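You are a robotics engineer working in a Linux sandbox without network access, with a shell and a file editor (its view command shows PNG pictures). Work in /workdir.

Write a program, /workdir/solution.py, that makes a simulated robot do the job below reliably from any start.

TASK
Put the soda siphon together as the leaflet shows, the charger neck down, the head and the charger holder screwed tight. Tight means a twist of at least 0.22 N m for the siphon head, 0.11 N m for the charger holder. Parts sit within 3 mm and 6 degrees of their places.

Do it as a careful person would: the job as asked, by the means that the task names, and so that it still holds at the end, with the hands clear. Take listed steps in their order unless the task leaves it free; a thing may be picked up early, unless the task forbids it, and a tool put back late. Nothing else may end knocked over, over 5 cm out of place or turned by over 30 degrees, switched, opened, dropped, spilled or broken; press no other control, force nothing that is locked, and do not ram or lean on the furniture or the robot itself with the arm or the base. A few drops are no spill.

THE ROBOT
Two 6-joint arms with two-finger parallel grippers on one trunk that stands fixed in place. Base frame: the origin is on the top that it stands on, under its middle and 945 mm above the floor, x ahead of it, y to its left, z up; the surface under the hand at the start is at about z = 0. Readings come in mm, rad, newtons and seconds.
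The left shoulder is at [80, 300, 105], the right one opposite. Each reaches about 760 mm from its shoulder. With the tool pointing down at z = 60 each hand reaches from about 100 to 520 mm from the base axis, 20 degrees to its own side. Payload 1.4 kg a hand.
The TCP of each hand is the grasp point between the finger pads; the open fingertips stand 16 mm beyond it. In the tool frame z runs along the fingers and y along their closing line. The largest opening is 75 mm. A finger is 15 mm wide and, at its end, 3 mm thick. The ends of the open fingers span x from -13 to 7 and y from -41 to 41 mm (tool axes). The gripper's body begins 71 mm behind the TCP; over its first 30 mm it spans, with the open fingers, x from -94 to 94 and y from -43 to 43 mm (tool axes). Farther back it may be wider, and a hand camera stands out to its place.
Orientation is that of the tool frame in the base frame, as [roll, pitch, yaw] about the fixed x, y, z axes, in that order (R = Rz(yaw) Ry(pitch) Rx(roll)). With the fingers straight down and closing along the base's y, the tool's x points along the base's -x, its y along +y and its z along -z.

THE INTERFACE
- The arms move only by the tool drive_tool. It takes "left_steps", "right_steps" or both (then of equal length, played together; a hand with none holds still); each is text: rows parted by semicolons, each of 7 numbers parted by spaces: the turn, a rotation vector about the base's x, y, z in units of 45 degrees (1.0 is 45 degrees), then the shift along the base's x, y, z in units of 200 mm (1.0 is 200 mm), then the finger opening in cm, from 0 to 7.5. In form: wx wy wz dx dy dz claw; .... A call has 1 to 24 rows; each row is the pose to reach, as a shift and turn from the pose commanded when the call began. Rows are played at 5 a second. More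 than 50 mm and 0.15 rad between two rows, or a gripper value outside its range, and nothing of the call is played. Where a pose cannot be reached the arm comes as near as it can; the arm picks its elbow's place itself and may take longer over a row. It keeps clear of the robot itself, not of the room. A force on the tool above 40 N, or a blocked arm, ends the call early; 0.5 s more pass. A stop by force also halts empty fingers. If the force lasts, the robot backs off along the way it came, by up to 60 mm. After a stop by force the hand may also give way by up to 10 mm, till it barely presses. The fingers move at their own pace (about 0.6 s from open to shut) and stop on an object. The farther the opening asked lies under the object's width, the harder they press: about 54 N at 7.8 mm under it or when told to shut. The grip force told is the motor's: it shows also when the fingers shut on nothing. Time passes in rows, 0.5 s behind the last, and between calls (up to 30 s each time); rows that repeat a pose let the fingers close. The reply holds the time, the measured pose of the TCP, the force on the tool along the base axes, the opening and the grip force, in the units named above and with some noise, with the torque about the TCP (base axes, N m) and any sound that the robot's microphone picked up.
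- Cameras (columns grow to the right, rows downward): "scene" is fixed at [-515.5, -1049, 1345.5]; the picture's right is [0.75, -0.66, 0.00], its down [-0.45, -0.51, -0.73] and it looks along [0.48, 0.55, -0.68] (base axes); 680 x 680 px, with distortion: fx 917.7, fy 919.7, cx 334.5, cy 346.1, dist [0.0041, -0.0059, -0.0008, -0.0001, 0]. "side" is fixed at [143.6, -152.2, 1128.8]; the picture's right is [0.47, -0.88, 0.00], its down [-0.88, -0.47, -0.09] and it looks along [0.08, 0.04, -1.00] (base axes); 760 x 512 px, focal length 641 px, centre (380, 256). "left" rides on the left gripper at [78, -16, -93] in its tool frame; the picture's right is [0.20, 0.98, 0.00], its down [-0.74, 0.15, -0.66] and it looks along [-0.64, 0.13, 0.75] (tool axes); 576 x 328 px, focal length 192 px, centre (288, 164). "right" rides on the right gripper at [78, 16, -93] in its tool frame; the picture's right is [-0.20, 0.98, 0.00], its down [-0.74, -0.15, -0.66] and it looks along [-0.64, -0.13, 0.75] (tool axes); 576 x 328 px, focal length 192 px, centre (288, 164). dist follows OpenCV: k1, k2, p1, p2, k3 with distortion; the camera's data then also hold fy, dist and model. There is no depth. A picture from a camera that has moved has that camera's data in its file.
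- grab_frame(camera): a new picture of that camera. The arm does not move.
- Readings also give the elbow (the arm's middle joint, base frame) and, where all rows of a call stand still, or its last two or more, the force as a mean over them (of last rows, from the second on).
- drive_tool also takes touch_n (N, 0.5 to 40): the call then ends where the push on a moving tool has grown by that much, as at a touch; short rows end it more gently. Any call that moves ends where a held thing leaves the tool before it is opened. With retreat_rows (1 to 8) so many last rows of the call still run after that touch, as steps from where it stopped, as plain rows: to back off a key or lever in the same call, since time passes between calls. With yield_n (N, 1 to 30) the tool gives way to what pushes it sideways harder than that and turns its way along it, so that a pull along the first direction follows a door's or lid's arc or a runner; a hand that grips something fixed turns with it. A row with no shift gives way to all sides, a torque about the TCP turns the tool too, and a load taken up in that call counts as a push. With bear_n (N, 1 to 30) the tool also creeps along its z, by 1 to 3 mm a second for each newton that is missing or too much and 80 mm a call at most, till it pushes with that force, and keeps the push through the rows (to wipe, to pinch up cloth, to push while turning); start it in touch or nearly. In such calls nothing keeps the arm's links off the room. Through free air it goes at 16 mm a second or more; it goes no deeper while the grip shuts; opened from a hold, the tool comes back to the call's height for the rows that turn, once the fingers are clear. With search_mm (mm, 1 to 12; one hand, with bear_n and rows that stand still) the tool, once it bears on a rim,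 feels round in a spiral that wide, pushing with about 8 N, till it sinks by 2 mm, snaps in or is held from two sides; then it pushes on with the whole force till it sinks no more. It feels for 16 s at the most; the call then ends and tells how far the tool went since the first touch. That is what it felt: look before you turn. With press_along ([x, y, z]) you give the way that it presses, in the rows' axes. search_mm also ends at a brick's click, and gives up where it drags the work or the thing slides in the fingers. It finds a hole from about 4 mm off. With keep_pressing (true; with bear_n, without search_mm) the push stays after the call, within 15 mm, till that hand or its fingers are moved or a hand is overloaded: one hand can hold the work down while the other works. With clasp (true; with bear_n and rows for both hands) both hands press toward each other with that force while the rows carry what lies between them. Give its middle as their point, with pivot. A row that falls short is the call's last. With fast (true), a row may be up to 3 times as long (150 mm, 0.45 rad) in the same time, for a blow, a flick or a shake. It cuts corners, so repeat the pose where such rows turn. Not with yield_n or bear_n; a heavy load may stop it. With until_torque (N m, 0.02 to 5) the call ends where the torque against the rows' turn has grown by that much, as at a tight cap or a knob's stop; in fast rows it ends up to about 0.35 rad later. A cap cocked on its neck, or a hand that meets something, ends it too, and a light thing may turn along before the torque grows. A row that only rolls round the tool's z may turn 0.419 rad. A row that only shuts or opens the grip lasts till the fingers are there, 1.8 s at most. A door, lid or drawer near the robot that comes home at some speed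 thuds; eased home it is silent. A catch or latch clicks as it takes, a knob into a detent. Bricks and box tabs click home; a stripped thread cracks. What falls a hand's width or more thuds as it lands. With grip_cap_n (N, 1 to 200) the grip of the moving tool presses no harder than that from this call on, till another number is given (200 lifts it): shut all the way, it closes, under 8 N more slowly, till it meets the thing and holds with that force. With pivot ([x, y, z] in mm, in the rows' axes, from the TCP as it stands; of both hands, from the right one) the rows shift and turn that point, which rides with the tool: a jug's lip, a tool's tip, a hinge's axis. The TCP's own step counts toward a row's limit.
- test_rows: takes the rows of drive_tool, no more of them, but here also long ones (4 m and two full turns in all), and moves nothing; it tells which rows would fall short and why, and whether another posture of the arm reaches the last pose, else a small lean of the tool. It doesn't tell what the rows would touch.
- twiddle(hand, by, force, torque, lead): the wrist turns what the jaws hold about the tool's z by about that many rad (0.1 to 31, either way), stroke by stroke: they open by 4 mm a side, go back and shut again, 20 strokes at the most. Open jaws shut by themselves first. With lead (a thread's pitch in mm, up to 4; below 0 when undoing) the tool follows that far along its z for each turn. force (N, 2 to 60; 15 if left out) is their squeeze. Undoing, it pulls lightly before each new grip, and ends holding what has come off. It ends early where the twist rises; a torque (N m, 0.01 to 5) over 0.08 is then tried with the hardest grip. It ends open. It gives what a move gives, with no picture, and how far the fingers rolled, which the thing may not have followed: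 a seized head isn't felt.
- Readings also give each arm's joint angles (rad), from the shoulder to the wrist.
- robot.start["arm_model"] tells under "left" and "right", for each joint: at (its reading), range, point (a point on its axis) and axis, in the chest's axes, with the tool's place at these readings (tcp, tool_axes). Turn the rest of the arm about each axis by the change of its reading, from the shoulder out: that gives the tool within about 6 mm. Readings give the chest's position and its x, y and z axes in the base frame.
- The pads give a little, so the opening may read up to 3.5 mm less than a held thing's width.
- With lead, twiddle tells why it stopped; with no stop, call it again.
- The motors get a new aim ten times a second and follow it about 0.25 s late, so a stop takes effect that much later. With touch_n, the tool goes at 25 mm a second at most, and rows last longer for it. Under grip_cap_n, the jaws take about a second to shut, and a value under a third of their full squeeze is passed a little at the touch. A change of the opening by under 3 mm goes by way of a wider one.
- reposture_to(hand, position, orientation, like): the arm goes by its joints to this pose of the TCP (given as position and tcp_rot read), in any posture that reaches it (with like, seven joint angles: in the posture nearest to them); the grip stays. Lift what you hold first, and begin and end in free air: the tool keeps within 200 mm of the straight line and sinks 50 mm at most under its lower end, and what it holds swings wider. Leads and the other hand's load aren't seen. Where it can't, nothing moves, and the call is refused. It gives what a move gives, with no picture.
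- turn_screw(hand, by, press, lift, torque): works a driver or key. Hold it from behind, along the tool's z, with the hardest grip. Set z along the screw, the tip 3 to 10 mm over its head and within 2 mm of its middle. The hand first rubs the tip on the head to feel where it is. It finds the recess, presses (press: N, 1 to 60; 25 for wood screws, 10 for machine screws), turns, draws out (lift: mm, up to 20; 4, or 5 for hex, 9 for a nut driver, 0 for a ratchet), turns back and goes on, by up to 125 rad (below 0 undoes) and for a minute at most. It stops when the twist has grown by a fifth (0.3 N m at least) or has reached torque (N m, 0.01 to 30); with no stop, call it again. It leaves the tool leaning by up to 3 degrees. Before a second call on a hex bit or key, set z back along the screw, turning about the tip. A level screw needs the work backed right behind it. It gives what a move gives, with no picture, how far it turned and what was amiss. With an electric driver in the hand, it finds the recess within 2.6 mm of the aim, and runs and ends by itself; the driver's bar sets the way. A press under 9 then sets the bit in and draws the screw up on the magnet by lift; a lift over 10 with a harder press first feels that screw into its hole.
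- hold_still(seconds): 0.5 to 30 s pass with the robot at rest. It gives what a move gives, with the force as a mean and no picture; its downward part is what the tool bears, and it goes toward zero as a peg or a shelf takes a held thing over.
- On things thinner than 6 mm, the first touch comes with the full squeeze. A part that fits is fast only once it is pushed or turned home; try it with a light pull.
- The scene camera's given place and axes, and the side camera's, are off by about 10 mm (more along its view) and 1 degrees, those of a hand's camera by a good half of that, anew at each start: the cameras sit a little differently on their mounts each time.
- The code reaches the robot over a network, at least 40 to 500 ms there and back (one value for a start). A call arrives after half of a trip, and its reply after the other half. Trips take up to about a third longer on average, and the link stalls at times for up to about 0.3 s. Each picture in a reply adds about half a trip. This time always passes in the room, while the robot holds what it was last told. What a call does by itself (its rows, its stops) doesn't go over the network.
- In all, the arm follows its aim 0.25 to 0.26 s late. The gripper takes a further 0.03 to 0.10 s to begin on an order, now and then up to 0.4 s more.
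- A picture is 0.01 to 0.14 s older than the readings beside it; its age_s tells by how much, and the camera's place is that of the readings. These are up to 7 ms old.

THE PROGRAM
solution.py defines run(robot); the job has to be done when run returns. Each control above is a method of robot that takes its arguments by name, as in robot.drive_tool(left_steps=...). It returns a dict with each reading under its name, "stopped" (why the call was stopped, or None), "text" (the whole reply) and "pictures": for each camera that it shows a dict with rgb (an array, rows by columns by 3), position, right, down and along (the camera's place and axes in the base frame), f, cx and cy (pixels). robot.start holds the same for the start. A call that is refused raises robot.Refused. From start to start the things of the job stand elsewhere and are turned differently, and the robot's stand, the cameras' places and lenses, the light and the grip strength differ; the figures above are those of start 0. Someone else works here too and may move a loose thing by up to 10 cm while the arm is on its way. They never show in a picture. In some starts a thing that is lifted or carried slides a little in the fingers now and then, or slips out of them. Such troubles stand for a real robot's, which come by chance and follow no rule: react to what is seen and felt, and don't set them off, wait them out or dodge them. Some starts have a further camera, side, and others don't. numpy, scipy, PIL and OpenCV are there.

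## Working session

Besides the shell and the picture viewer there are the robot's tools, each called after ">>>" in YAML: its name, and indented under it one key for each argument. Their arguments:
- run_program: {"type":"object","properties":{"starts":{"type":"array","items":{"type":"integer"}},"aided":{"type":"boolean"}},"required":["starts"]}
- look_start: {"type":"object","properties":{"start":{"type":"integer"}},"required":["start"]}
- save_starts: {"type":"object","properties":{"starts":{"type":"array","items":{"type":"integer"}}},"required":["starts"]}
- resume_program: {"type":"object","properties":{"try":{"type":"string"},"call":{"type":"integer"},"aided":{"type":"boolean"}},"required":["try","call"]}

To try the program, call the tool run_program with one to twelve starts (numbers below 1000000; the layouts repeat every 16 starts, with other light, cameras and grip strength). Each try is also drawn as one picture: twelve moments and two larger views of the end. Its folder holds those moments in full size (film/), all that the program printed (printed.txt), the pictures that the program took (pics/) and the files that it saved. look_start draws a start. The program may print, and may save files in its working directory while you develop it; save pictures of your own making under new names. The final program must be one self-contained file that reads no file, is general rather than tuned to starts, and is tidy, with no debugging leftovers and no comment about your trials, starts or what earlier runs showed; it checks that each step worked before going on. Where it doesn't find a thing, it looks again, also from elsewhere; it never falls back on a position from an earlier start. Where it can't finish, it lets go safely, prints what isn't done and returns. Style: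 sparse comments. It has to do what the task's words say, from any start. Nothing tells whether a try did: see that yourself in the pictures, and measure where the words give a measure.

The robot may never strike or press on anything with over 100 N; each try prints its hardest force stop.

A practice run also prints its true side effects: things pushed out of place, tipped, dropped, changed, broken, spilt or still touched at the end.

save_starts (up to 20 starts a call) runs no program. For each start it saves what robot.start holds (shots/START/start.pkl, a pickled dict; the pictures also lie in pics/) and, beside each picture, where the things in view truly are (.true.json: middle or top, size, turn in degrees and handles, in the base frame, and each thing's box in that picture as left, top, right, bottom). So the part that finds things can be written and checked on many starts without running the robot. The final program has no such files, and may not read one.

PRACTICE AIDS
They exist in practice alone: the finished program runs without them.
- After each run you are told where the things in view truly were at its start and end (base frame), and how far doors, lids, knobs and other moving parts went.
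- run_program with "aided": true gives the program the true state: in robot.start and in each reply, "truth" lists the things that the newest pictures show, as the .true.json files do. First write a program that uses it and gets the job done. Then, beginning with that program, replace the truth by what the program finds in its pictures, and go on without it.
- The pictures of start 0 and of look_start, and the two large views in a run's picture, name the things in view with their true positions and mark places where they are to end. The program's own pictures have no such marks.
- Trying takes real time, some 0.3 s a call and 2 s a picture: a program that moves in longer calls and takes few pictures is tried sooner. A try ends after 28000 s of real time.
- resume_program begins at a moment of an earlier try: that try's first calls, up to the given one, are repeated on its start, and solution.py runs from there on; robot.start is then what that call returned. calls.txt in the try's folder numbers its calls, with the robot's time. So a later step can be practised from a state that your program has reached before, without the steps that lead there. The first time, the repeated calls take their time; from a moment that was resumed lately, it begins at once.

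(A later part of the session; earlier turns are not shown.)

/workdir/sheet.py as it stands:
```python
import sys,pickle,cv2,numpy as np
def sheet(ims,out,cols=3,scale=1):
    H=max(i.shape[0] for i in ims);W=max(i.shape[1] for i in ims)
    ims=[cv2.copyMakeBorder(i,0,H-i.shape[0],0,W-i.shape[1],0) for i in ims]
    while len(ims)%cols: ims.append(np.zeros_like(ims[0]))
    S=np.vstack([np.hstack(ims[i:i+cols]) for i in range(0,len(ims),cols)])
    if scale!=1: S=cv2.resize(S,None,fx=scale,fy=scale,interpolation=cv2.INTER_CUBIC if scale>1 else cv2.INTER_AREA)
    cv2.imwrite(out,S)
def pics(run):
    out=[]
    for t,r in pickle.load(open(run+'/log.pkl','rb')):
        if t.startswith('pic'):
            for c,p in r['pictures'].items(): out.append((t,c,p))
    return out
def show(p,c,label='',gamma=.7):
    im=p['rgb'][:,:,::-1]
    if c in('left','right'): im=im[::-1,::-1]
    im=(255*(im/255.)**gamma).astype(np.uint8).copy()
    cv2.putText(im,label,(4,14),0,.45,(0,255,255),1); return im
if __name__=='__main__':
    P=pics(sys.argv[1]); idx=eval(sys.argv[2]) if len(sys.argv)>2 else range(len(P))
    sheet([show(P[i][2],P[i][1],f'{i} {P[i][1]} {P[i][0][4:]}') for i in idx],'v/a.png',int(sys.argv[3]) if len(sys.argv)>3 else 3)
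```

View /workdir/v/a.png

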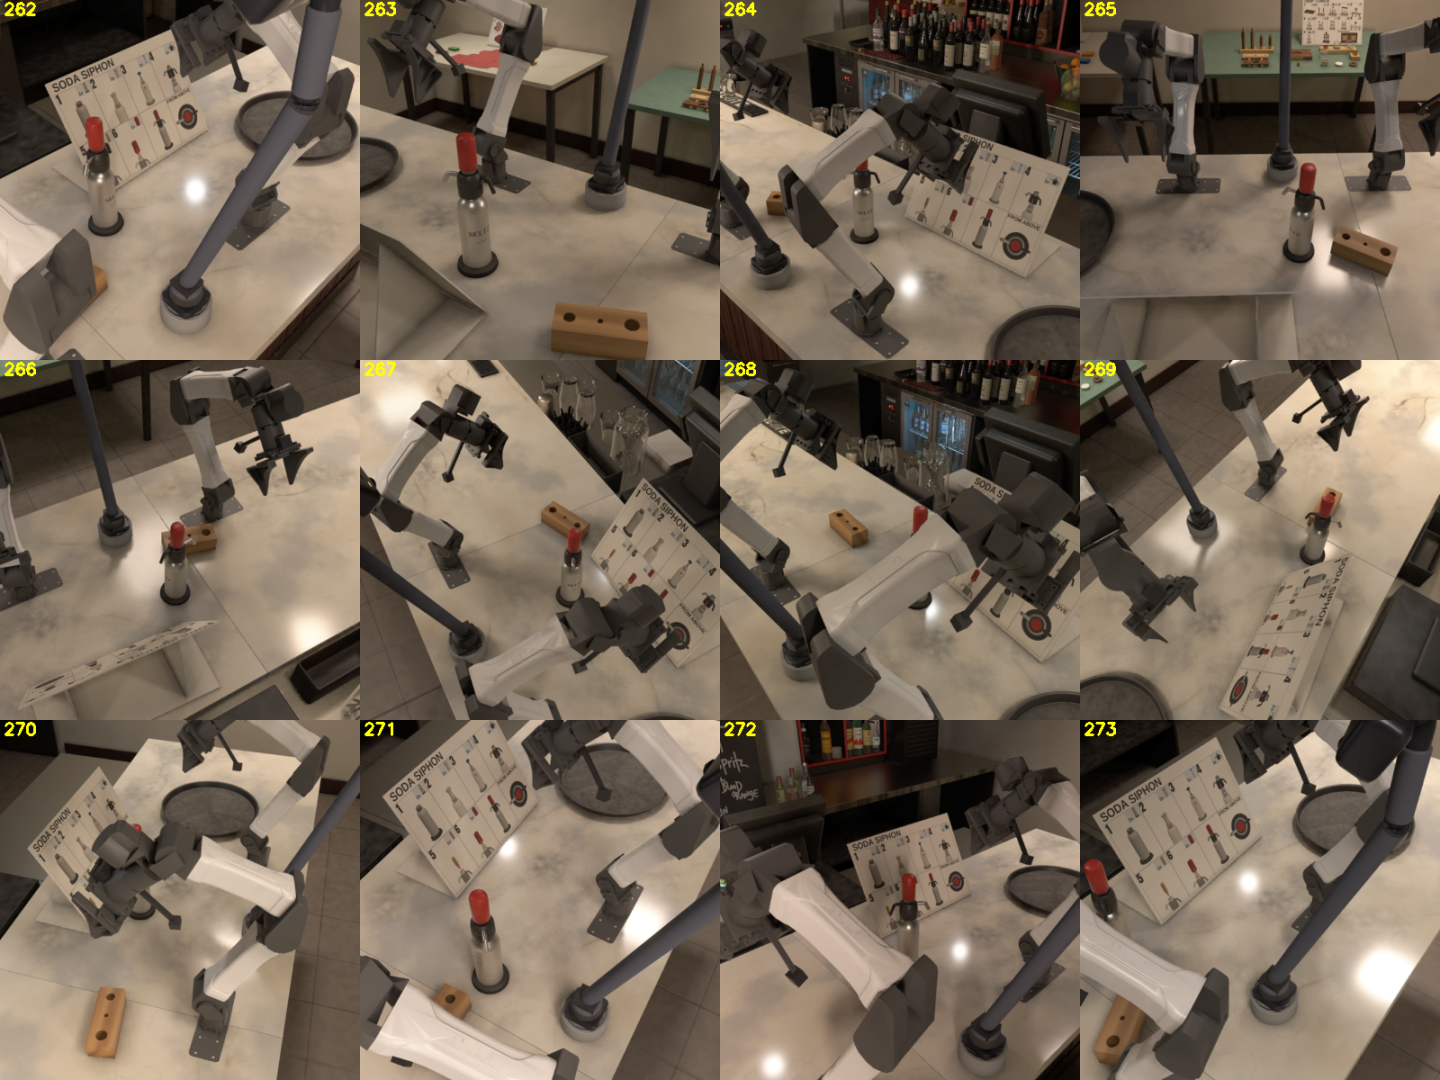

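>>> run_program:
  starts: [274,275,276,277,278,279,280,281,282,283,284,285]

```text
start 274: the program ran to its end; ended at 698 s after 461 calls; force stops 0; side effects: none; picture: runs/039_start274/film.png
truly, at the start (base frame, mm): siphon bottle middle [238.0, -36.0, 90.0], turned -53.0 degrees; measuring sleeve middle [291.0, 232.0, 30.0], turned 17.0 degrees; riser tube middle [209.0, 149.0, 91.0], turned -77.0 degrees; gas charger middle [221.0, 101.0, 68.0], turned -77.0 degrees; siphon head middle [376.0, -100.0, 32.0], turned 8.0 degrees; charger holder middle [299.0, -319.0, 33.0], turned 35.0 degrees; leaflet middle [550.0, -340.0, 133.0], turned -89.0 degrees; parts block middle [209.0, 149.0, 26.0], turned -77.0 degrees; napkin caddy middle [725.0, 315.0, -59.0], turned -90.0 degrees; short straw middle [706.0, 475.0, -52.0], turned -75.0 degrees; short straw middle [708.0, 483.0, -53.0], turned -73.0 degrees; short straw middle [713.0, 491.0, -51.0], turned -62.0 degrees; short straw middle [726.0, 519.0, -53.0], turned -68.0 degrees
truly, at the end (base frame, mm): siphon bottle middle [237.0, -39.0, 90.0], turned -57.0 degrees; measuring sleeve middle [238.0, -39.0, 159.0], turned 3.0 degrees; riser tube middle [238.0, -39.0, 114.0], turned -111.0 degrees; gas charger middle [237.0, -39.0, 249.0], turned -90.0 degrees; siphon head middle [234.0, -39.0, 203.0], turned 7.0 degrees; charger holder middle [237.0, -39.0, 257.0], turned 130.0 degrees; parts block middle [209.0, 149.0, 26.0], turned -77.0 degrees; leaflet middle [550.0, -340.0, 133.0], turned -89.0 degrees
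The measuring sleeve is in place.
The riser tube is in place.
The siphon head is in place.
The charger is in place.
The charger holder is in place.

start 275: the program ran to its end; ended at 650 s after 484 calls; force stops 0; side effects: none; picture: runs/039_start275/film.png
truly, at the start (base frame, mm): siphon bottle middle [293.0, -20.0, 90.0], turned -53.0 degrees; measuring sleeve middle [106.0, -37.0, 30.0], turned -32.0 degrees; riser tube middle [259.0, 168.0, 91.0], turned -70.0 degrees; gas charger middle [276.0, 121.0, 68.0], turned -70.0 degrees; siphon head middle [256.0, -189.0, 32.0], turned 67.0 degrees; charger holder middle [256.0, -316.0, 33.0], turned 59.0 degrees; leaflet middle [479.0, -330.0, 133.0], turned -84.0 degrees; parts block middle [259.0, 168.0, 26.0], turned -70.0 degrees; napkin caddy middle [675.0, 315.0, -59.0], turned -90.0 degrees; short straw middle [656.0, 475.0, -52.0], turned -75.0 degrees; short straw middle [658.0, 483.0, -53.0], turned -73.0 degrees; straw caddy middle [690.0, 530.0, -70.0], turned -90.0 degrees; bar spoon middle [803.0, 302.0, -9.0], turned 59.0 degrees; bar spoon middle [810.0, 303.0, -8.0], turned 42.0 degrees; glass jar middle [813.0, 293.0, 10.0], turned -70.0 degrees
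truly, at the end (base frame, mm): siphon bottle middle [295.0, -21.0, 90.0], turned -53.0 degrees; measuring sleeve middle [295.0, -20.0, 159.0], turned -113.0 degrees; riser tube middle [295.0, -20.0, 114.0], turned -93.0 degrees; gas charger middle [295.0, -21.0, 249.0], turned -87.0 degrees; siphon head middle [295.0, -24.0, 203.0], turned 92.0 degrees; charger holder middle [295.0, -21.0, 257.0], turned 155.0 degrees; leaflet middle [479.0, -330.0, 133.0], turned -84.0 degrees; parts block middle [259.0, 168.0, 26.0], turned -70.0 degrees
The measuring sleeve is in place.
The riser tube is in place.
The siphon head is in place.
The charger is in place.
The charger holder is in place.

start 276: the program ran to its end; ended at 769 s after 500 calls; force stops 0; side effects: none; picture: runs/039_start276/film.png
truly, at the start (base frame, mm): siphon bottle middle [244.0, -1.0, 90.0], turned -156.0 degrees; measuring sleeve middle [313.0, 121.0, 30.0], turned 167.0 degrees; riser tube middle [421.0, 215.0, 91.0], turned -86.0 degrees; gas charger middle [424.0, 168.0, 68.0], turned -86.0 degrees; siphon head middle [361.0, -64.0, 32.0], turned -113.0 degrees; charger holder middle [270.0, -137.0, 33.0], turned 24.0 degrees; parts block middle [420.0, 218.0, 26.0], turned -86.0 degrees; leaflet middle [530.0, -171.0, 133.0], turned -88.0 degrees; round tray middle [270.0, -650.0, 12.0], turned -90.0 degrees; napkin caddy middle [725.0, 415.0, -59.0], turned -90.0 degrees
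truly, at the end (base frame, mm): siphon bottle middle [245.0, 0.0, 90.0], turned -164.0 degrees; measuring sleeve middle [245.0, 0.0, 159.0], turned 135.0 degrees; riser tube middle [245.0, -1.0, 114.0], turned -142.0 degrees; gas charger middle [245.0, 1.0, 249.0], turned -121.0 degrees; siphon head middle [248.0, 2.0, 203.0], turned -156.0 degrees; charger holder middle [245.0, 0.0, 257.0], turned 82.0 degrees; parts block middle [420.0, 218.0, 26.0], turned -86.0 degrees; leaflet middle [530.0, -171.0, 133.0], turned -88.0 degrees; round tray middle [270.0, -650.0, 12.0], turned -90.0 degrees
The measuring sleeve is in place.
The riser tube is in place.
The siphon head is in place.
The charger is in place.
The charger holder is in place.

start 277: the program ran to its end; ended at 820 s after 533 calls; force stops 0; side effects: none; picture: runs/039_start277/film.png
truly, at the start (base frame, mm): siphon bottle middle [164.0, -60.0, 90.0], turned 83.0 degrees; measuring sleeve middle [92.0, 107.0, 30.0], turned 114.0 degrees; riser tube middle [327.0, 188.0, 91.0], turned -59.0 degrees; gas charger middle [353.0, 146.0, 68.0], turned -59.0 degrees; siphon head middle [65.0, -164.0, 32.0], turned 27.0 degrees; charger holder middle [215.0, -265.0, 33.0], turned 168.0 degrees; leaflet middle [446.0, -255.0, 133.0], turned -77.0 degrees; parts block middle [327.0, 188.0, 26.0], turned -59.0 degrees; napkin caddy middle [675.0, 315.0, -59.0], turned -90.0 degrees; straw caddy middle [690.0, 530.0, -70.0], turned -90.0 degrees; glass jar middle [813.0, 293.0, 10.0], turned -70.0 degrees
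truly, at the end (base frame, mm): siphon bottle middle [291.0, 33.0, 90.0], turned 96.0 degrees; measuring sleeve middle [291.0, 33.0, 159.0], turned 102.0 degrees; riser tube middle [291.0, 33.0, 114.0], turned -97.0 degrees; gas charger middle [291.0, 34.0, 249.0], turned -83.0 degrees; siphon head middle [290.0, 30.0, 203.0], turned 66.0 degrees; charger holder middle [291.0, 33.0, 257.0], turned -171.0 degrees; leaflet middle [446.0, -255.0, 133.0], turned -77.0 degrees; parts block middle [327.0, 188.0, 26.0], turned -59.0 degrees
The measuring sleeve is in place.
The riser tube is in place.
The siphon head is in place.
The charger is in place.
The charger holder is in place.

start 278: the program ran to its end; ended at 649 s after 448 calls; force stops 0; side effects: none; picture: runs/039_start278/film.png
truly, at the start (base frame, mm): siphon bottle middle [302.0, -42.0, 90.0], turned -67.0 degrees; measuring sleeve middle [180.0, -35.0, 30.0], turned 97.0 degrees; riser tube middle [171.0, 149.0, 91.0], turned -80.0 degrees; gas charger middle [179.0, 100.0, 68.0], turned -80.0 degrees; siphon head middle [127.0, -171.0, 32.0], turned -93.0 degrees; charger holder middle [266.0, -225.0, 33.0], turned 151.0 degrees; leaflet middle [479.0, -286.0, 133.0], turned -87.0 degrees; parts block middle [171.0, 149.0, 26.0], turned -80.0 degrees; napkin caddy middle [675.0, 365.0, -59.0], turned -90.0 degrees; short straw middle [674.0, 526.0, -51.0], turned -82.0 degrees; short straw middle [663.0, 541.0, -51.0], turned -62.0 degrees; short straw middle [660.0, 550.0, -51.0], turned -52.0 degrees; bar spoon middle [803.0, 352.0, -9.0], turned 59.0 degrees; bar spoon middle [800.0, 345.0, -10.0], turned 89.0 degrees; round tray middle [220.0, -700.0, 12.0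], turned -90.0 degrees; bar spoon middle [810.0, 353.0, -8.0], turned 42.0 degrees
truly, at the end (base frame, mm): siphon bottle middle [303.0, -42.0, 90.0], turned -69.0 degrees; measuring sleeve middle [303.0, -42.0, 159.0], turned 103.0 degrees; riser tube middle [303.0, -42.0, 114.0], turned -112.0 degrees; gas charger middle [303.0, -42.0, 249.0], turned -112.0 degrees; siphon head middle [302.0, -39.0, 203.0], turned -71.0 degrees; charger holder middle [303.0, -42.0, 257.0], turned -145.0 degrees; leaflet middle [479.0, -286.0, 133.0], turned -87.0 degrees; parts block middle [171.0, 149.0, 26.0], turned -80.0 degrees
The measuring sleeve is in place.
The riser tube is in place.
The siphon head is in place.
The charger is in place.
The charger holder is in place.

start 279: the program ran to its end; ended at 664 s after 481 calls; force stops 0; side effects: none; picture: runs/039_start279/film.png
truly, at the start (base frame, mm): siphon bottle middle [359.0, -106.0, 90.0], turned 162.0 degrees; measuring sleeve middle [308.0, 19.0, 30.0], turned 73.0 degrees; riser tube middle [399.0, 188.0, 91.0], turned -66.0 degrees; gas charger middle [419.0, 142.0, 68.0], turned -66.0 degrees; siphon head middle [378.0, -259.0, 32.0], turned 95.0 degrees; charger holder middle [309.0, -218.0, 33.0], turned 124.0 degrees; parts block middle [399.0, 188.0, 26.0], turned -66.0 degrees; leaflet middle [553.0, -214.0, 133.0], turned -88.0 degrees; napkin caddy middle [725.0, 365.0, -59.0], turned -90.0 degrees; round tray middle [270.0, -700.0, 12.0], turned -90.0 degrees
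truly, at the end (base frame, mm): siphon bottle middle [358.0, -108.0, 90.0], turned 158.0 degrees; measuring sleeve middle [358.0, -108.0, 159.0], turned 64.0 degrees; gas charger middle [358.0, -108.0, 249.0], turned -87.0 degrees; siphon head middle [359.0, -111.0, 203.0], turned 109.0 degrees; charger holder middle [358.0, -108.0, 257.0], turned 93.0 degrees; parts block middle [398.0, 188.0, 26.0], turned -66.0 degrees; leaflet middle [553.0, -214.0, 133.0], turned -88.0 degrees
The measuring sleeve is in place.
The riser tube is in place.
The siphon head is in place.
The charger is in place.
The charger holder is in place.

start 280: the program ran to its end; ended at 724 s after 466 calls; force stops 0; side effects: none; picture: runs/039_start280/film.png
truly, at the start (base frame, mm): siphon bottle middle [284.0, -38.0, 90.0], turned -19.0 degrees; measuring sleeve middle [236.0, 350.0, 30.0], turned 17.0 degrees; riser tube middle [221.0, 220.0, 91.0], turned -64.0 degrees; gas charger middle [255.0, 181.0, 68.0], turned -52.0 degrees; siphon head middle [255.0, -250.0, 32.0], turned -77.0 degrees; charger holder middle [349.0, -160.0, 33.0], turned 104.0 degrees; leaflet middle [543.0, -256.0, 133.0], turned -89.0 degrees; parts block middle [224.0, 220.0, 26.0], turned -52.0 degrees; napkin caddy middle [725.0, 365.0, -59.0], turned -90.0 degrees; round tray middle [270.0, -700.0, 12.0], turned -90.0 degrees
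truly, at the end (base frame, mm): siphon bottle middle [289.0, -35.0, 90.0], turned -31.0 degrees; measuring sleeve middle [289.0, -36.0, 159.0], turned -82.0 degrees; riser tube middle [289.0, -37.0, 114.0], turned -98.0 degrees; gas charger middle [289.0, -35.0, 249.0], turned -89.0 degrees; siphon head middle [287.0, -33.0, 203.0], turned -53.0 degrees; charger holder middle [289.0, -35.0, 257.0], turned 147.0 degrees; parts block middle [224.0, 220.0, 26.0], turned -52.0 degrees; leaflet middle [543.0, -256.0, 133.0], turned -89.0 degrees
The measuring sleeve is in place.
The riser tube is in place.
The siphon head is in place.
The charger is in place.
The charger holder is in place.

start 281: the program ran to its end; ended at 736 s after 469 calls; force stops 0; side effects: none; picture: runs/039_start281/film.png
truly, at the start (base frame, mm): siphon bottle middle [317.0, 21.0, 90.0], turned 40.0 degrees; measuring sleeve middle [143.0, 109.0, 30.0], turned -176.0 degrees; riser tube middle [339.0, 183.0, 91.0], turned -119.0 degrees; gas charger middle [314.0, 140.0, 68.0], turned -119.0 degrees; siphon head middle [132.0, -58.0, 32.0], turned 104.0 degrees; charger holder middle [349.0, -144.0, 33.0], turned 3.0 degrees; parts block middle [339.0, 183.0, 26.0], turned -119.0 degrees; leaflet middle [541.0, -218.0, 133.0], turned -89.0 degrees; round tray middle [270.0, -650.0, 12.0], turned -90.0 degrees; napkin caddy middle [725.0, 415.0, -59.0], turned -90.0 degrees; short straw middle [706.0, 575.0, -52.0], turned -75.0 degrees
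truly, at the end (base frame, mm): siphon bottle middle [314.0, 21.0, 90.0], turned 33.0 degrees; measuring sleeve middle [314.0, 21.0, 159.0], turned 164.0 degrees; riser tube middle [314.0, 21.0, 114.0], turned -150.0 degrees; gas charger middle [314.0, 21.0, 249.0], turned -140.0 degrees; siphon head middle [313.0, 18.0, 203.0], turned 68.0 degrees; charger holder middle [314.0, 21.0, 257.0], turned 12.0 degrees; parts block middle [339.0, 183.0, 26.0], turned -119.0 degrees; leaflet middle [541.0, -218.0, 133.0], turned -89.0 degrees; round tray middle [270.0, -650.0, 12.0], turned -90.0 degrees
The measuring sleeve is in place.
The riser tube is in place.
The siphon head is in place.
The charger is in place.
Working on the charger holder: the charger holder is not where it was.
The charger holder is in place.

start 282: the program ran to its end; ended at 680 s after 468 calls; force stops 0; side effects: none; picture: runs/039_start282/film.png
truly, at the start (base frame, mm): siphon bottle middle [261.0, 61.0, 90.0], turned -7.0 degrees; measuring sleeve middle [235.0, 206.0, 30.0], turned -28.0 degrees; riser tube middle [140.0, 171.0, 91.0], turned -105.0 degrees; gas charger middle [127.0, 123.0, 68.0], turned -105.0 degrees; siphon head middle [190.0, -81.0, 32.0], turned -73.0 degrees; charger holder middle [171.0, -256.0, 33.0], turned -90.0 degrees; leaflet middle [440.0, -178.0, 133.0], turned -93.0 degrees; parts block middle [140.0, 171.0, 26.0], turned -105.0 degrees; napkin caddy middle [625.0, 365.0, -59.0], turned -90.0 degrees; short straw middle [613.0, 541.0, -51.0], turned -62.0 degrees; short straw middle [610.0, 550.0, -51.0], turned -52.0 degrees; glass jar middle [763.0, 343.0, 10.0], turned -70.0 degrees; short straw middle [626.0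, 569.0, -53.0], turned -68.0 degrees; straw caddy middle [640.0, 580.0, -70.0], turned -90.0 degrees; round tray middle [170.0, -700.0, 12.0], turned -90.0 degrees
truly, at the end (base frame, mm): siphon bottle middle [265.0, 59.0, 90.0], turned -14.0 degrees; measuring sleeve middle [265.0, 59.0, 159.0], turned -10.0 degrees; riser tube middle [265.0, 59.0, 114.0], turned -134.0 degrees; gas charger middle [265.0, 59.0, 249.0], turned -134.0 degrees; siphon head middle [265.0, 62.0, 203.0], turned -80.0 degrees; charger holder middle [265.0, 59.0, 257.0], turned -60.0 degrees; leaflet middle [440.0, -178.0, 133.0], turned -93.0 degrees; parts block middle [140.0, 171.0, 26.0], turned -105.0 degrees
The measuring sleeve is in place.
The riser tube is in place.
The siphon head is in place.
Working on the charger: the charger slipped out of the right hand.
The charger is in place.
The charger holder is in place.

start 283: the program ran to its end; ended at 738 s after 528 calls; force stops 0; side effects: none; picture: runs/039_start283/film.png
truly, at the start (base frame, mm): siphon bottle middle [279.0, 202.0, 90.0], turned 16.0 degrees; measuring sleeve middle [336.0, 440.0, 30.0], turned 167.0 degrees; riser tube middle [442.0, 248.0, 91.0], turned -69.0 degrees; gas charger middle [460.0, 201.0, 68.0], turned -69.0 degrees; siphon head middle [164.0, -176.0, 32.0], turned 47.0 degrees; charger holder middle [280.0, 112.0, 33.0], turned 158.0 degrees; parts block middle [443.0, 248.0, 26.0], turned -69.0 degrees; leaflet middle [553.0, -101.0, 133.0], turned -89.0 degrees; round tray middle [270.0, -550.0, 12.0], turned -90.0 degrees
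truly, at the end (base frame, mm): siphon bottle middle [328.0, 15.0, 90.0], turned -4.0 degrees; measuring sleeve middle [328.0, 15.0, 159.0], turned 94.0 degrees; riser tube middle [327.0, 15.0, 114.0], turned -106.0 degrees; gas charger middle [328.0, 15.0, 249.0], turned -97.0 degrees; siphon head middle [326.0, 12.0, 203.0], turned 59.0 degrees; charger holder middle [328.0, 15.0, 257.0], turned -176.0 degrees; parts block middle [442.0, 248.0, 26.0], turned -69.0 degrees; round tray middle [270.0, -550.0, 12.0], turned -90.0 degrees; leaflet middle [553.0, -101.0, 133.0], turned -89.0 degrees
The measuring sleeve is in place.
The riser tube is in place.
The siphon head is in place.
The charger is in place.
Working on the charger holder: the charger holder slipped out of the left hand.
The charger holder is in place.

start 284: the program ran to its end; ended at 690 s after 491 calls; force stops 0; side effects: none; picture: runs/039_start284/film.png
truly, at the start (base frame, mm): siphon bottle middle [329.0, 188.0, 90.0], turned 175.0 degrees; measuring sleeve middle [197.0, 359.0, 30.0], turned -82.0 degrees; riser tube middle [355.0, 365.0, 91.0], turned -93.0 degrees; gas charger middle [353.0, 315.0, 68.0], turned -93.0 degrees; siphon head middle [148.0, -113.0, 32.0], turned 35.0 degrees; charger holder middle [199.0, 103.0, 33.0], turned -47.0 degrees; leaflet middle [531.0, -137.0, 133.0], turned -94.0 degrees; round tray middle [270.0, -550.0, 12.0], turned -90.0 degrees; parts block middle [355.0, 365.0, 26.0], turned -93.0 degrees
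truly, at the end (base frame, mm): siphon bottle middle [334.0, -6.0, 90.0], turned 149.0 degrees; measuring sleeve middle [333.0, -7.0, 159.0], turned 175.0 degrees; riser tube middle [333.0, -7.0, 114.0], turned -153.0 degrees; gas charger middle [334.0, -6.0, 249.0], turned -147.0 degrees; siphon head middle [332.0, -9.0, 203.0], turned 50.0 degrees; charger holder middle [334.0, -6.0, 257.0], turned -70.0 degrees; parts block middle [355.0, 365.0, 26.0], turned -93.0 degrees; round tray middle [270.0, -550.0, 12.0], turned -90.0 degrees; leaflet middle [531.0, -137.0, 133.0], turned -94.0 degrees
The measuring sleeve is in place.
The riser tube is in place.
The siphon head is in place.
The charger is in place.
The charger holder is in place.

start 285: the program ran to its end; ended at 713 s after 450 calls; force stops 0; side effects: none; picture: runs/039_start285/film.png
truly, at the start (base frame, mm): siphon bottle middle [139.0, 177.0, 90.0], turned -149.0 degrees; measuring sleeve middle [279.0, 100.0, 30.0], turned 178.0 degrees; riser tube middle [316.0, 295.0, 91.0], turned -86.0 degrees; gas charger middle [318.0, 243.0, 68.0], turned -85.0 degrees; siphon head middle [234.0, -90.0, 32.0], turned -166.0 degrees; charger holder middle [194.0, 47.0, 33.0], turned 46.0 degrees; parts block middle [314.0, 293.0, 26.0], turned -85.0 degrees; leaflet middle [460.0, -186.0, 133.0], turned -82.0 degrees; napkin caddy middle [675.0, 415.0, -59.0], turned -90.0 degrees; round tray middle [220.0, -650.0, 12.0], turned -90.0 degrees; glass jar middle [813.0, 393.0, 10.0], turned -70.0 degrees
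truly, at the end (base frame, mm): siphon bottle middle [366.0, 121.0, 90.0], turned -175.0 degrees; measuring sleeve middle [366.0, 121.0, 159.0], turned -176.0 degrees; riser tube middle [367.0, 121.0, 114.0], turned -115.0 degrees; gas charger middle [365.0, 121.0, 249.0], turned -116.0 degrees; siphon head middle [369.0, 122.0, 203.0], turned -164.0 degrees; charger holder middle [366.0, 121.0, 257.0], turned 43.0 degrees; parts block middle [314.0, 293.0, 26.0], turned -85.0 degrees; leaflet middle [460.0, -186.0, 133.0], turned -82.0 degrees; round tray middle [220.0, -650.0, 12.0], turned -90.0 degrees
The measuring sleeve is in place.
The riser tube is in place.
The siphon head is in place.
The charger is in place.
The charger holder is in place.
```

```bash
cd /workdir && cmp solution.py final_037.py && cmp solution.py runs/039_start279/solution.py && echo same file; for s in 279 282; do echo $s; ls runs/039_start$s/film | tr '\n' ' '; echo; ls runs/039_start$s/pics | grep png | sed 's/.png//; s/_left/l/; s/_right/r/' | tr '\n' ' '; echo; done; python3 - <<'EOF'
import cv2,glob,numpy as np
from sheet import sheet
ims=[]
for s in range(274,286):
    f=sorted(glob.glob(f'runs/039_start{s}/film/*.png'))[-1]
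    im=cv2.imread(f)[:,120:520]; im=(255*(im/255.)**.75).astype(np.uint8)
    cv2.putText(im,str(s),(4,16),0,.6,(0,255,255),2); ims.append(im)
sheet(ims,'v/a.png',4,.8)
EOF
cat runs/03[789]_*/printed.txt | grep -E 'Working|Not done' | sed -E 's/.*: //' | sort | uniq -c; grep -l slipped runs/03[789]_*/printed.txt | wc -l
```

```text
same file
279
00_0s.png 01_26s.png 02_66s.png 03_94s.png 04_120s.png 05_166s.png 06_207s.png 07_288s.png 08_362s.png 09_450s.png 10_625s.png 11_664s.png 
000l 000r 000_scene 000_side 006l 010l 013l 017l 019l 022l 026r 030r 032r 036r 039r 041r 048r 053r 059r 061r 064r 066r 069r 070l 075r 076l 079r 080l 086r 087l 092l 094l 099l 101l 105l 107l 110l 111r 116l 117r 123l 124r 129l 130r 133l 134r 137l 138r 143l 144r 150l 151r 156l 157r 163l 164r 166l 167r 172l 173r 176l 177r 179l 180r 182l 183r 189l 190r 195r 197r 202r 204r 208r 210r 212r 213l 218r 219l 221r 222l 224r 225l 227r 228l 232r 233l 239l 243l 249l 251l 253r 256r 262r 265r 269r 272r 276r 279r 283r 286r 290r 293r 296r 315l 318l 321l 324l 329l 332l 335l 337l 339l 340r 345l 346r 351l 352r 358l 359r 361l 362r 367l 368r 370l 371r 375l 376r 381r 384r 389r 392r 394r 396r 398r 402r 403l 408r 409l 411r 412l 417r 418l 420r 421l 423r 424l 426r 427l 429r 430l 436r 437l 442r 443l 448r 449l 451r 452l 456r 457l 463l 465l 468l 470l 472r 474r 476r 479r 483r 486r 489r 492r 496r 499r 502r 505r 509r 512r 529l 
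282
00_0s.png 01_26s.png 02_65s.png 03_91s.png 04_114s.png 05_162s.png 06_202s.png 07_285s.png 08_356s.png 09_445s.png 10_618s.png 11_680s.png 
000l 000r 000_scene 000_side 006l 010l 013l 017l 019l 022l 026r 030r 032r 036r 039r 041r 048l 051l 053l 056l 058l 060l 063l 064r 070l 071r 077l 078r 082l 083r 086l 087r 092l 093r 100r 102r 108r 110r 113r 115r 118r 119l 124r 125l 128r 129l 132r 133l 135r 136l 138r 139l 142r 143l 148r 149l 154r 157r 159r 161r 164r 167r 169r 170l 174r 175l 177r 178l 180r 182l 184r 185l 189r 190l 196r 198r 200r 203r 205l 207l 212l 216l 219l 223l 226l 230l 233l 237l 240l 244l 247l 250l 254l 257l 270l 288l 293r 295r 299r 301r 311l 315l 321r 324r 328r 330r 332r 334r 336r 337l 343r 344l 349r 350l 355r 356l 361r 362l 364r 365l 369r 370l 376l 379l 384l 386l 389l 393l 396l 397r 402l 403r 408l 409r 411l 412r 415l 416r 419l 420r 422l 423r 426l 427r 429l 430r 432l 433r 437l 438r 443r 446r 448r 450r 453l 456l 458l 461l 464l 467l 471l 474l 477l 480l 484l 487l 490l 493l 496l 500l 516l 
      1 the charger holder has turned in the hand.
      2 the charger holder is not where it was.
      2 the charger holder slipped out of the left hand.
      1 the charger slipped out of the right hand.
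      4 the measuring sleeve is not where it was.
      2 the measuring sleeve slipped out of the left hand.
      1 the measuring sleeve slipped out of the right hand.
      2 the siphon head is not where it was.
      4 the siphon head slipped out of the left hand.
      1 the siphon head slipped out of the right hand.
8
```

View /workdir/v/a.png

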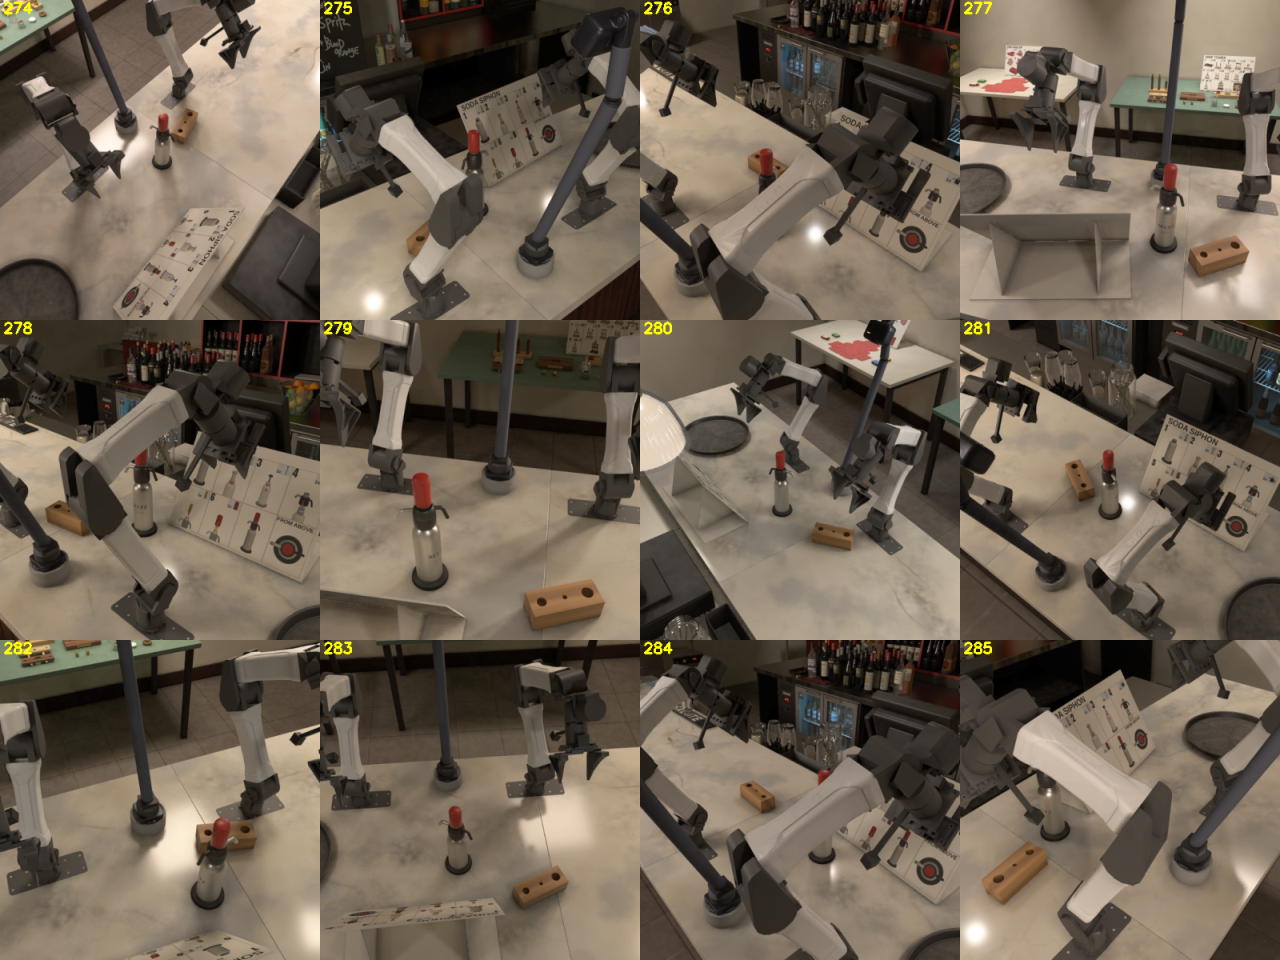

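```bash
cd /workdir && python3 - <<'EOF'
import cv2,glob,numpy as np
from sheet import sheet
ims=[]
for s,ns in ((279,'156_left 189_left 190_right 212_right'),(282,'299_right 311_left 315_left 330_right 337_left 369_right 370_left 397_right')):
  for n in ns.split():
    im=cv2.imread(f'runs/039_start{s}/pics/{n}.png')[::-1,::-1]; im=(255*(im/255.)**.7).astype(np.uint8).copy()
    cv2.putText(im,f'{s} {n}',(4,16),0,.6,(0,255,255),2); ims.append(im)
sheet(ims,'v/a.png',3,.85)
EOF
```

```text
(no output)
```

View /workdir/v/a.png

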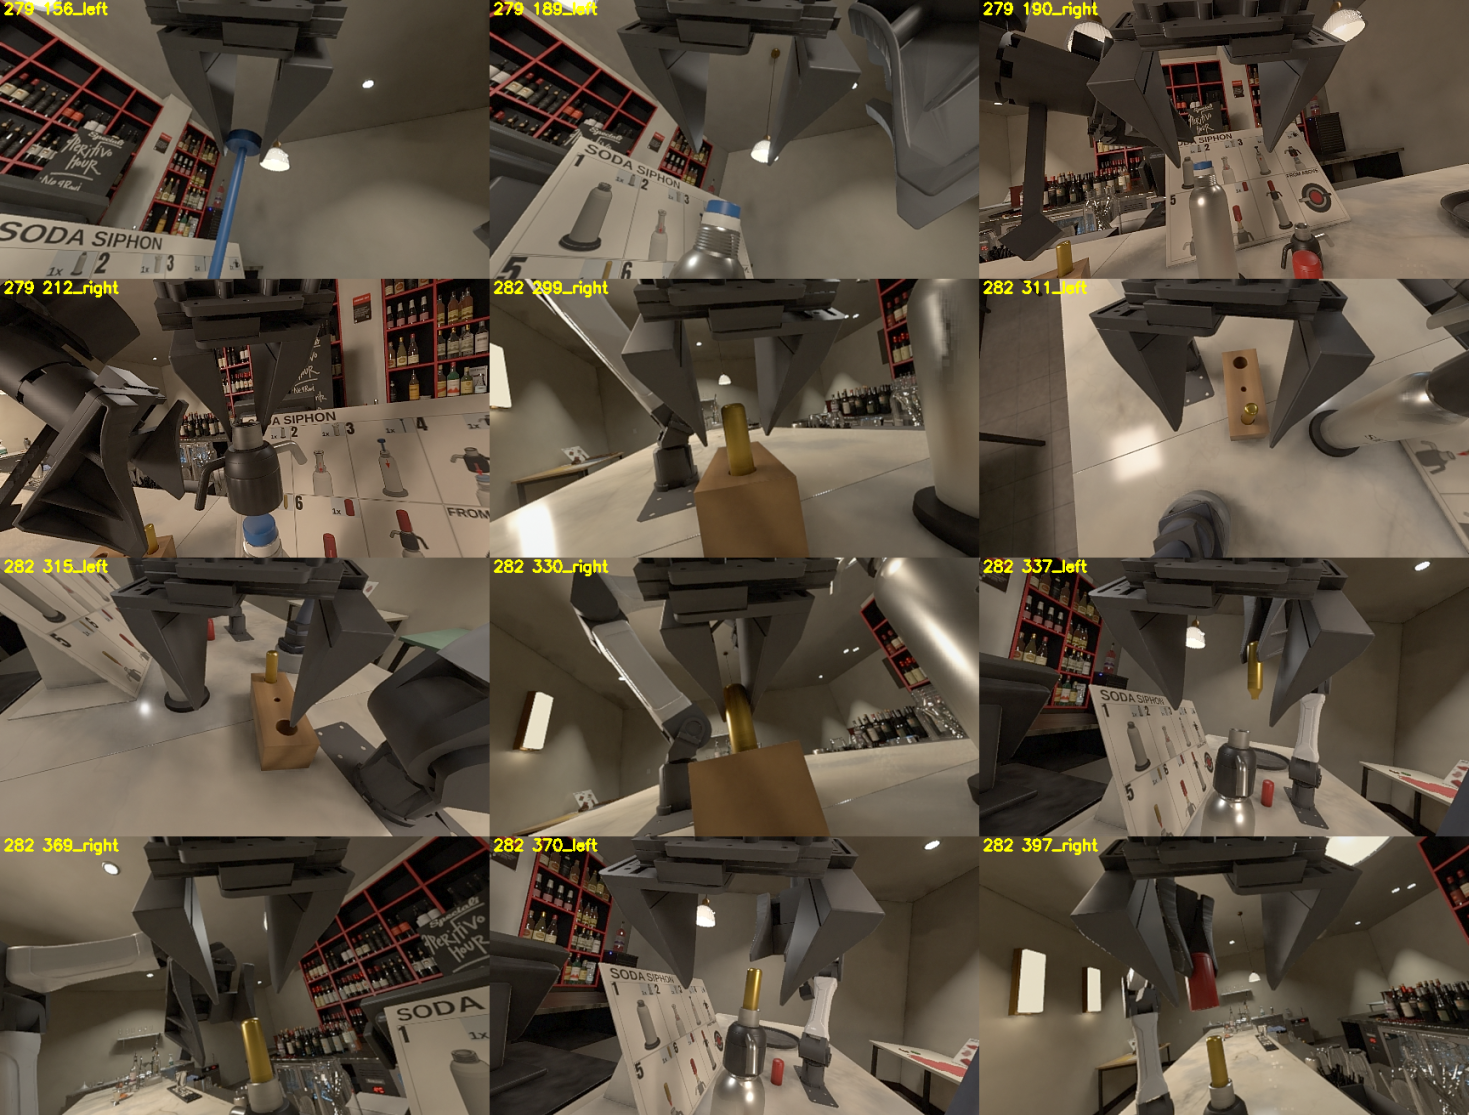

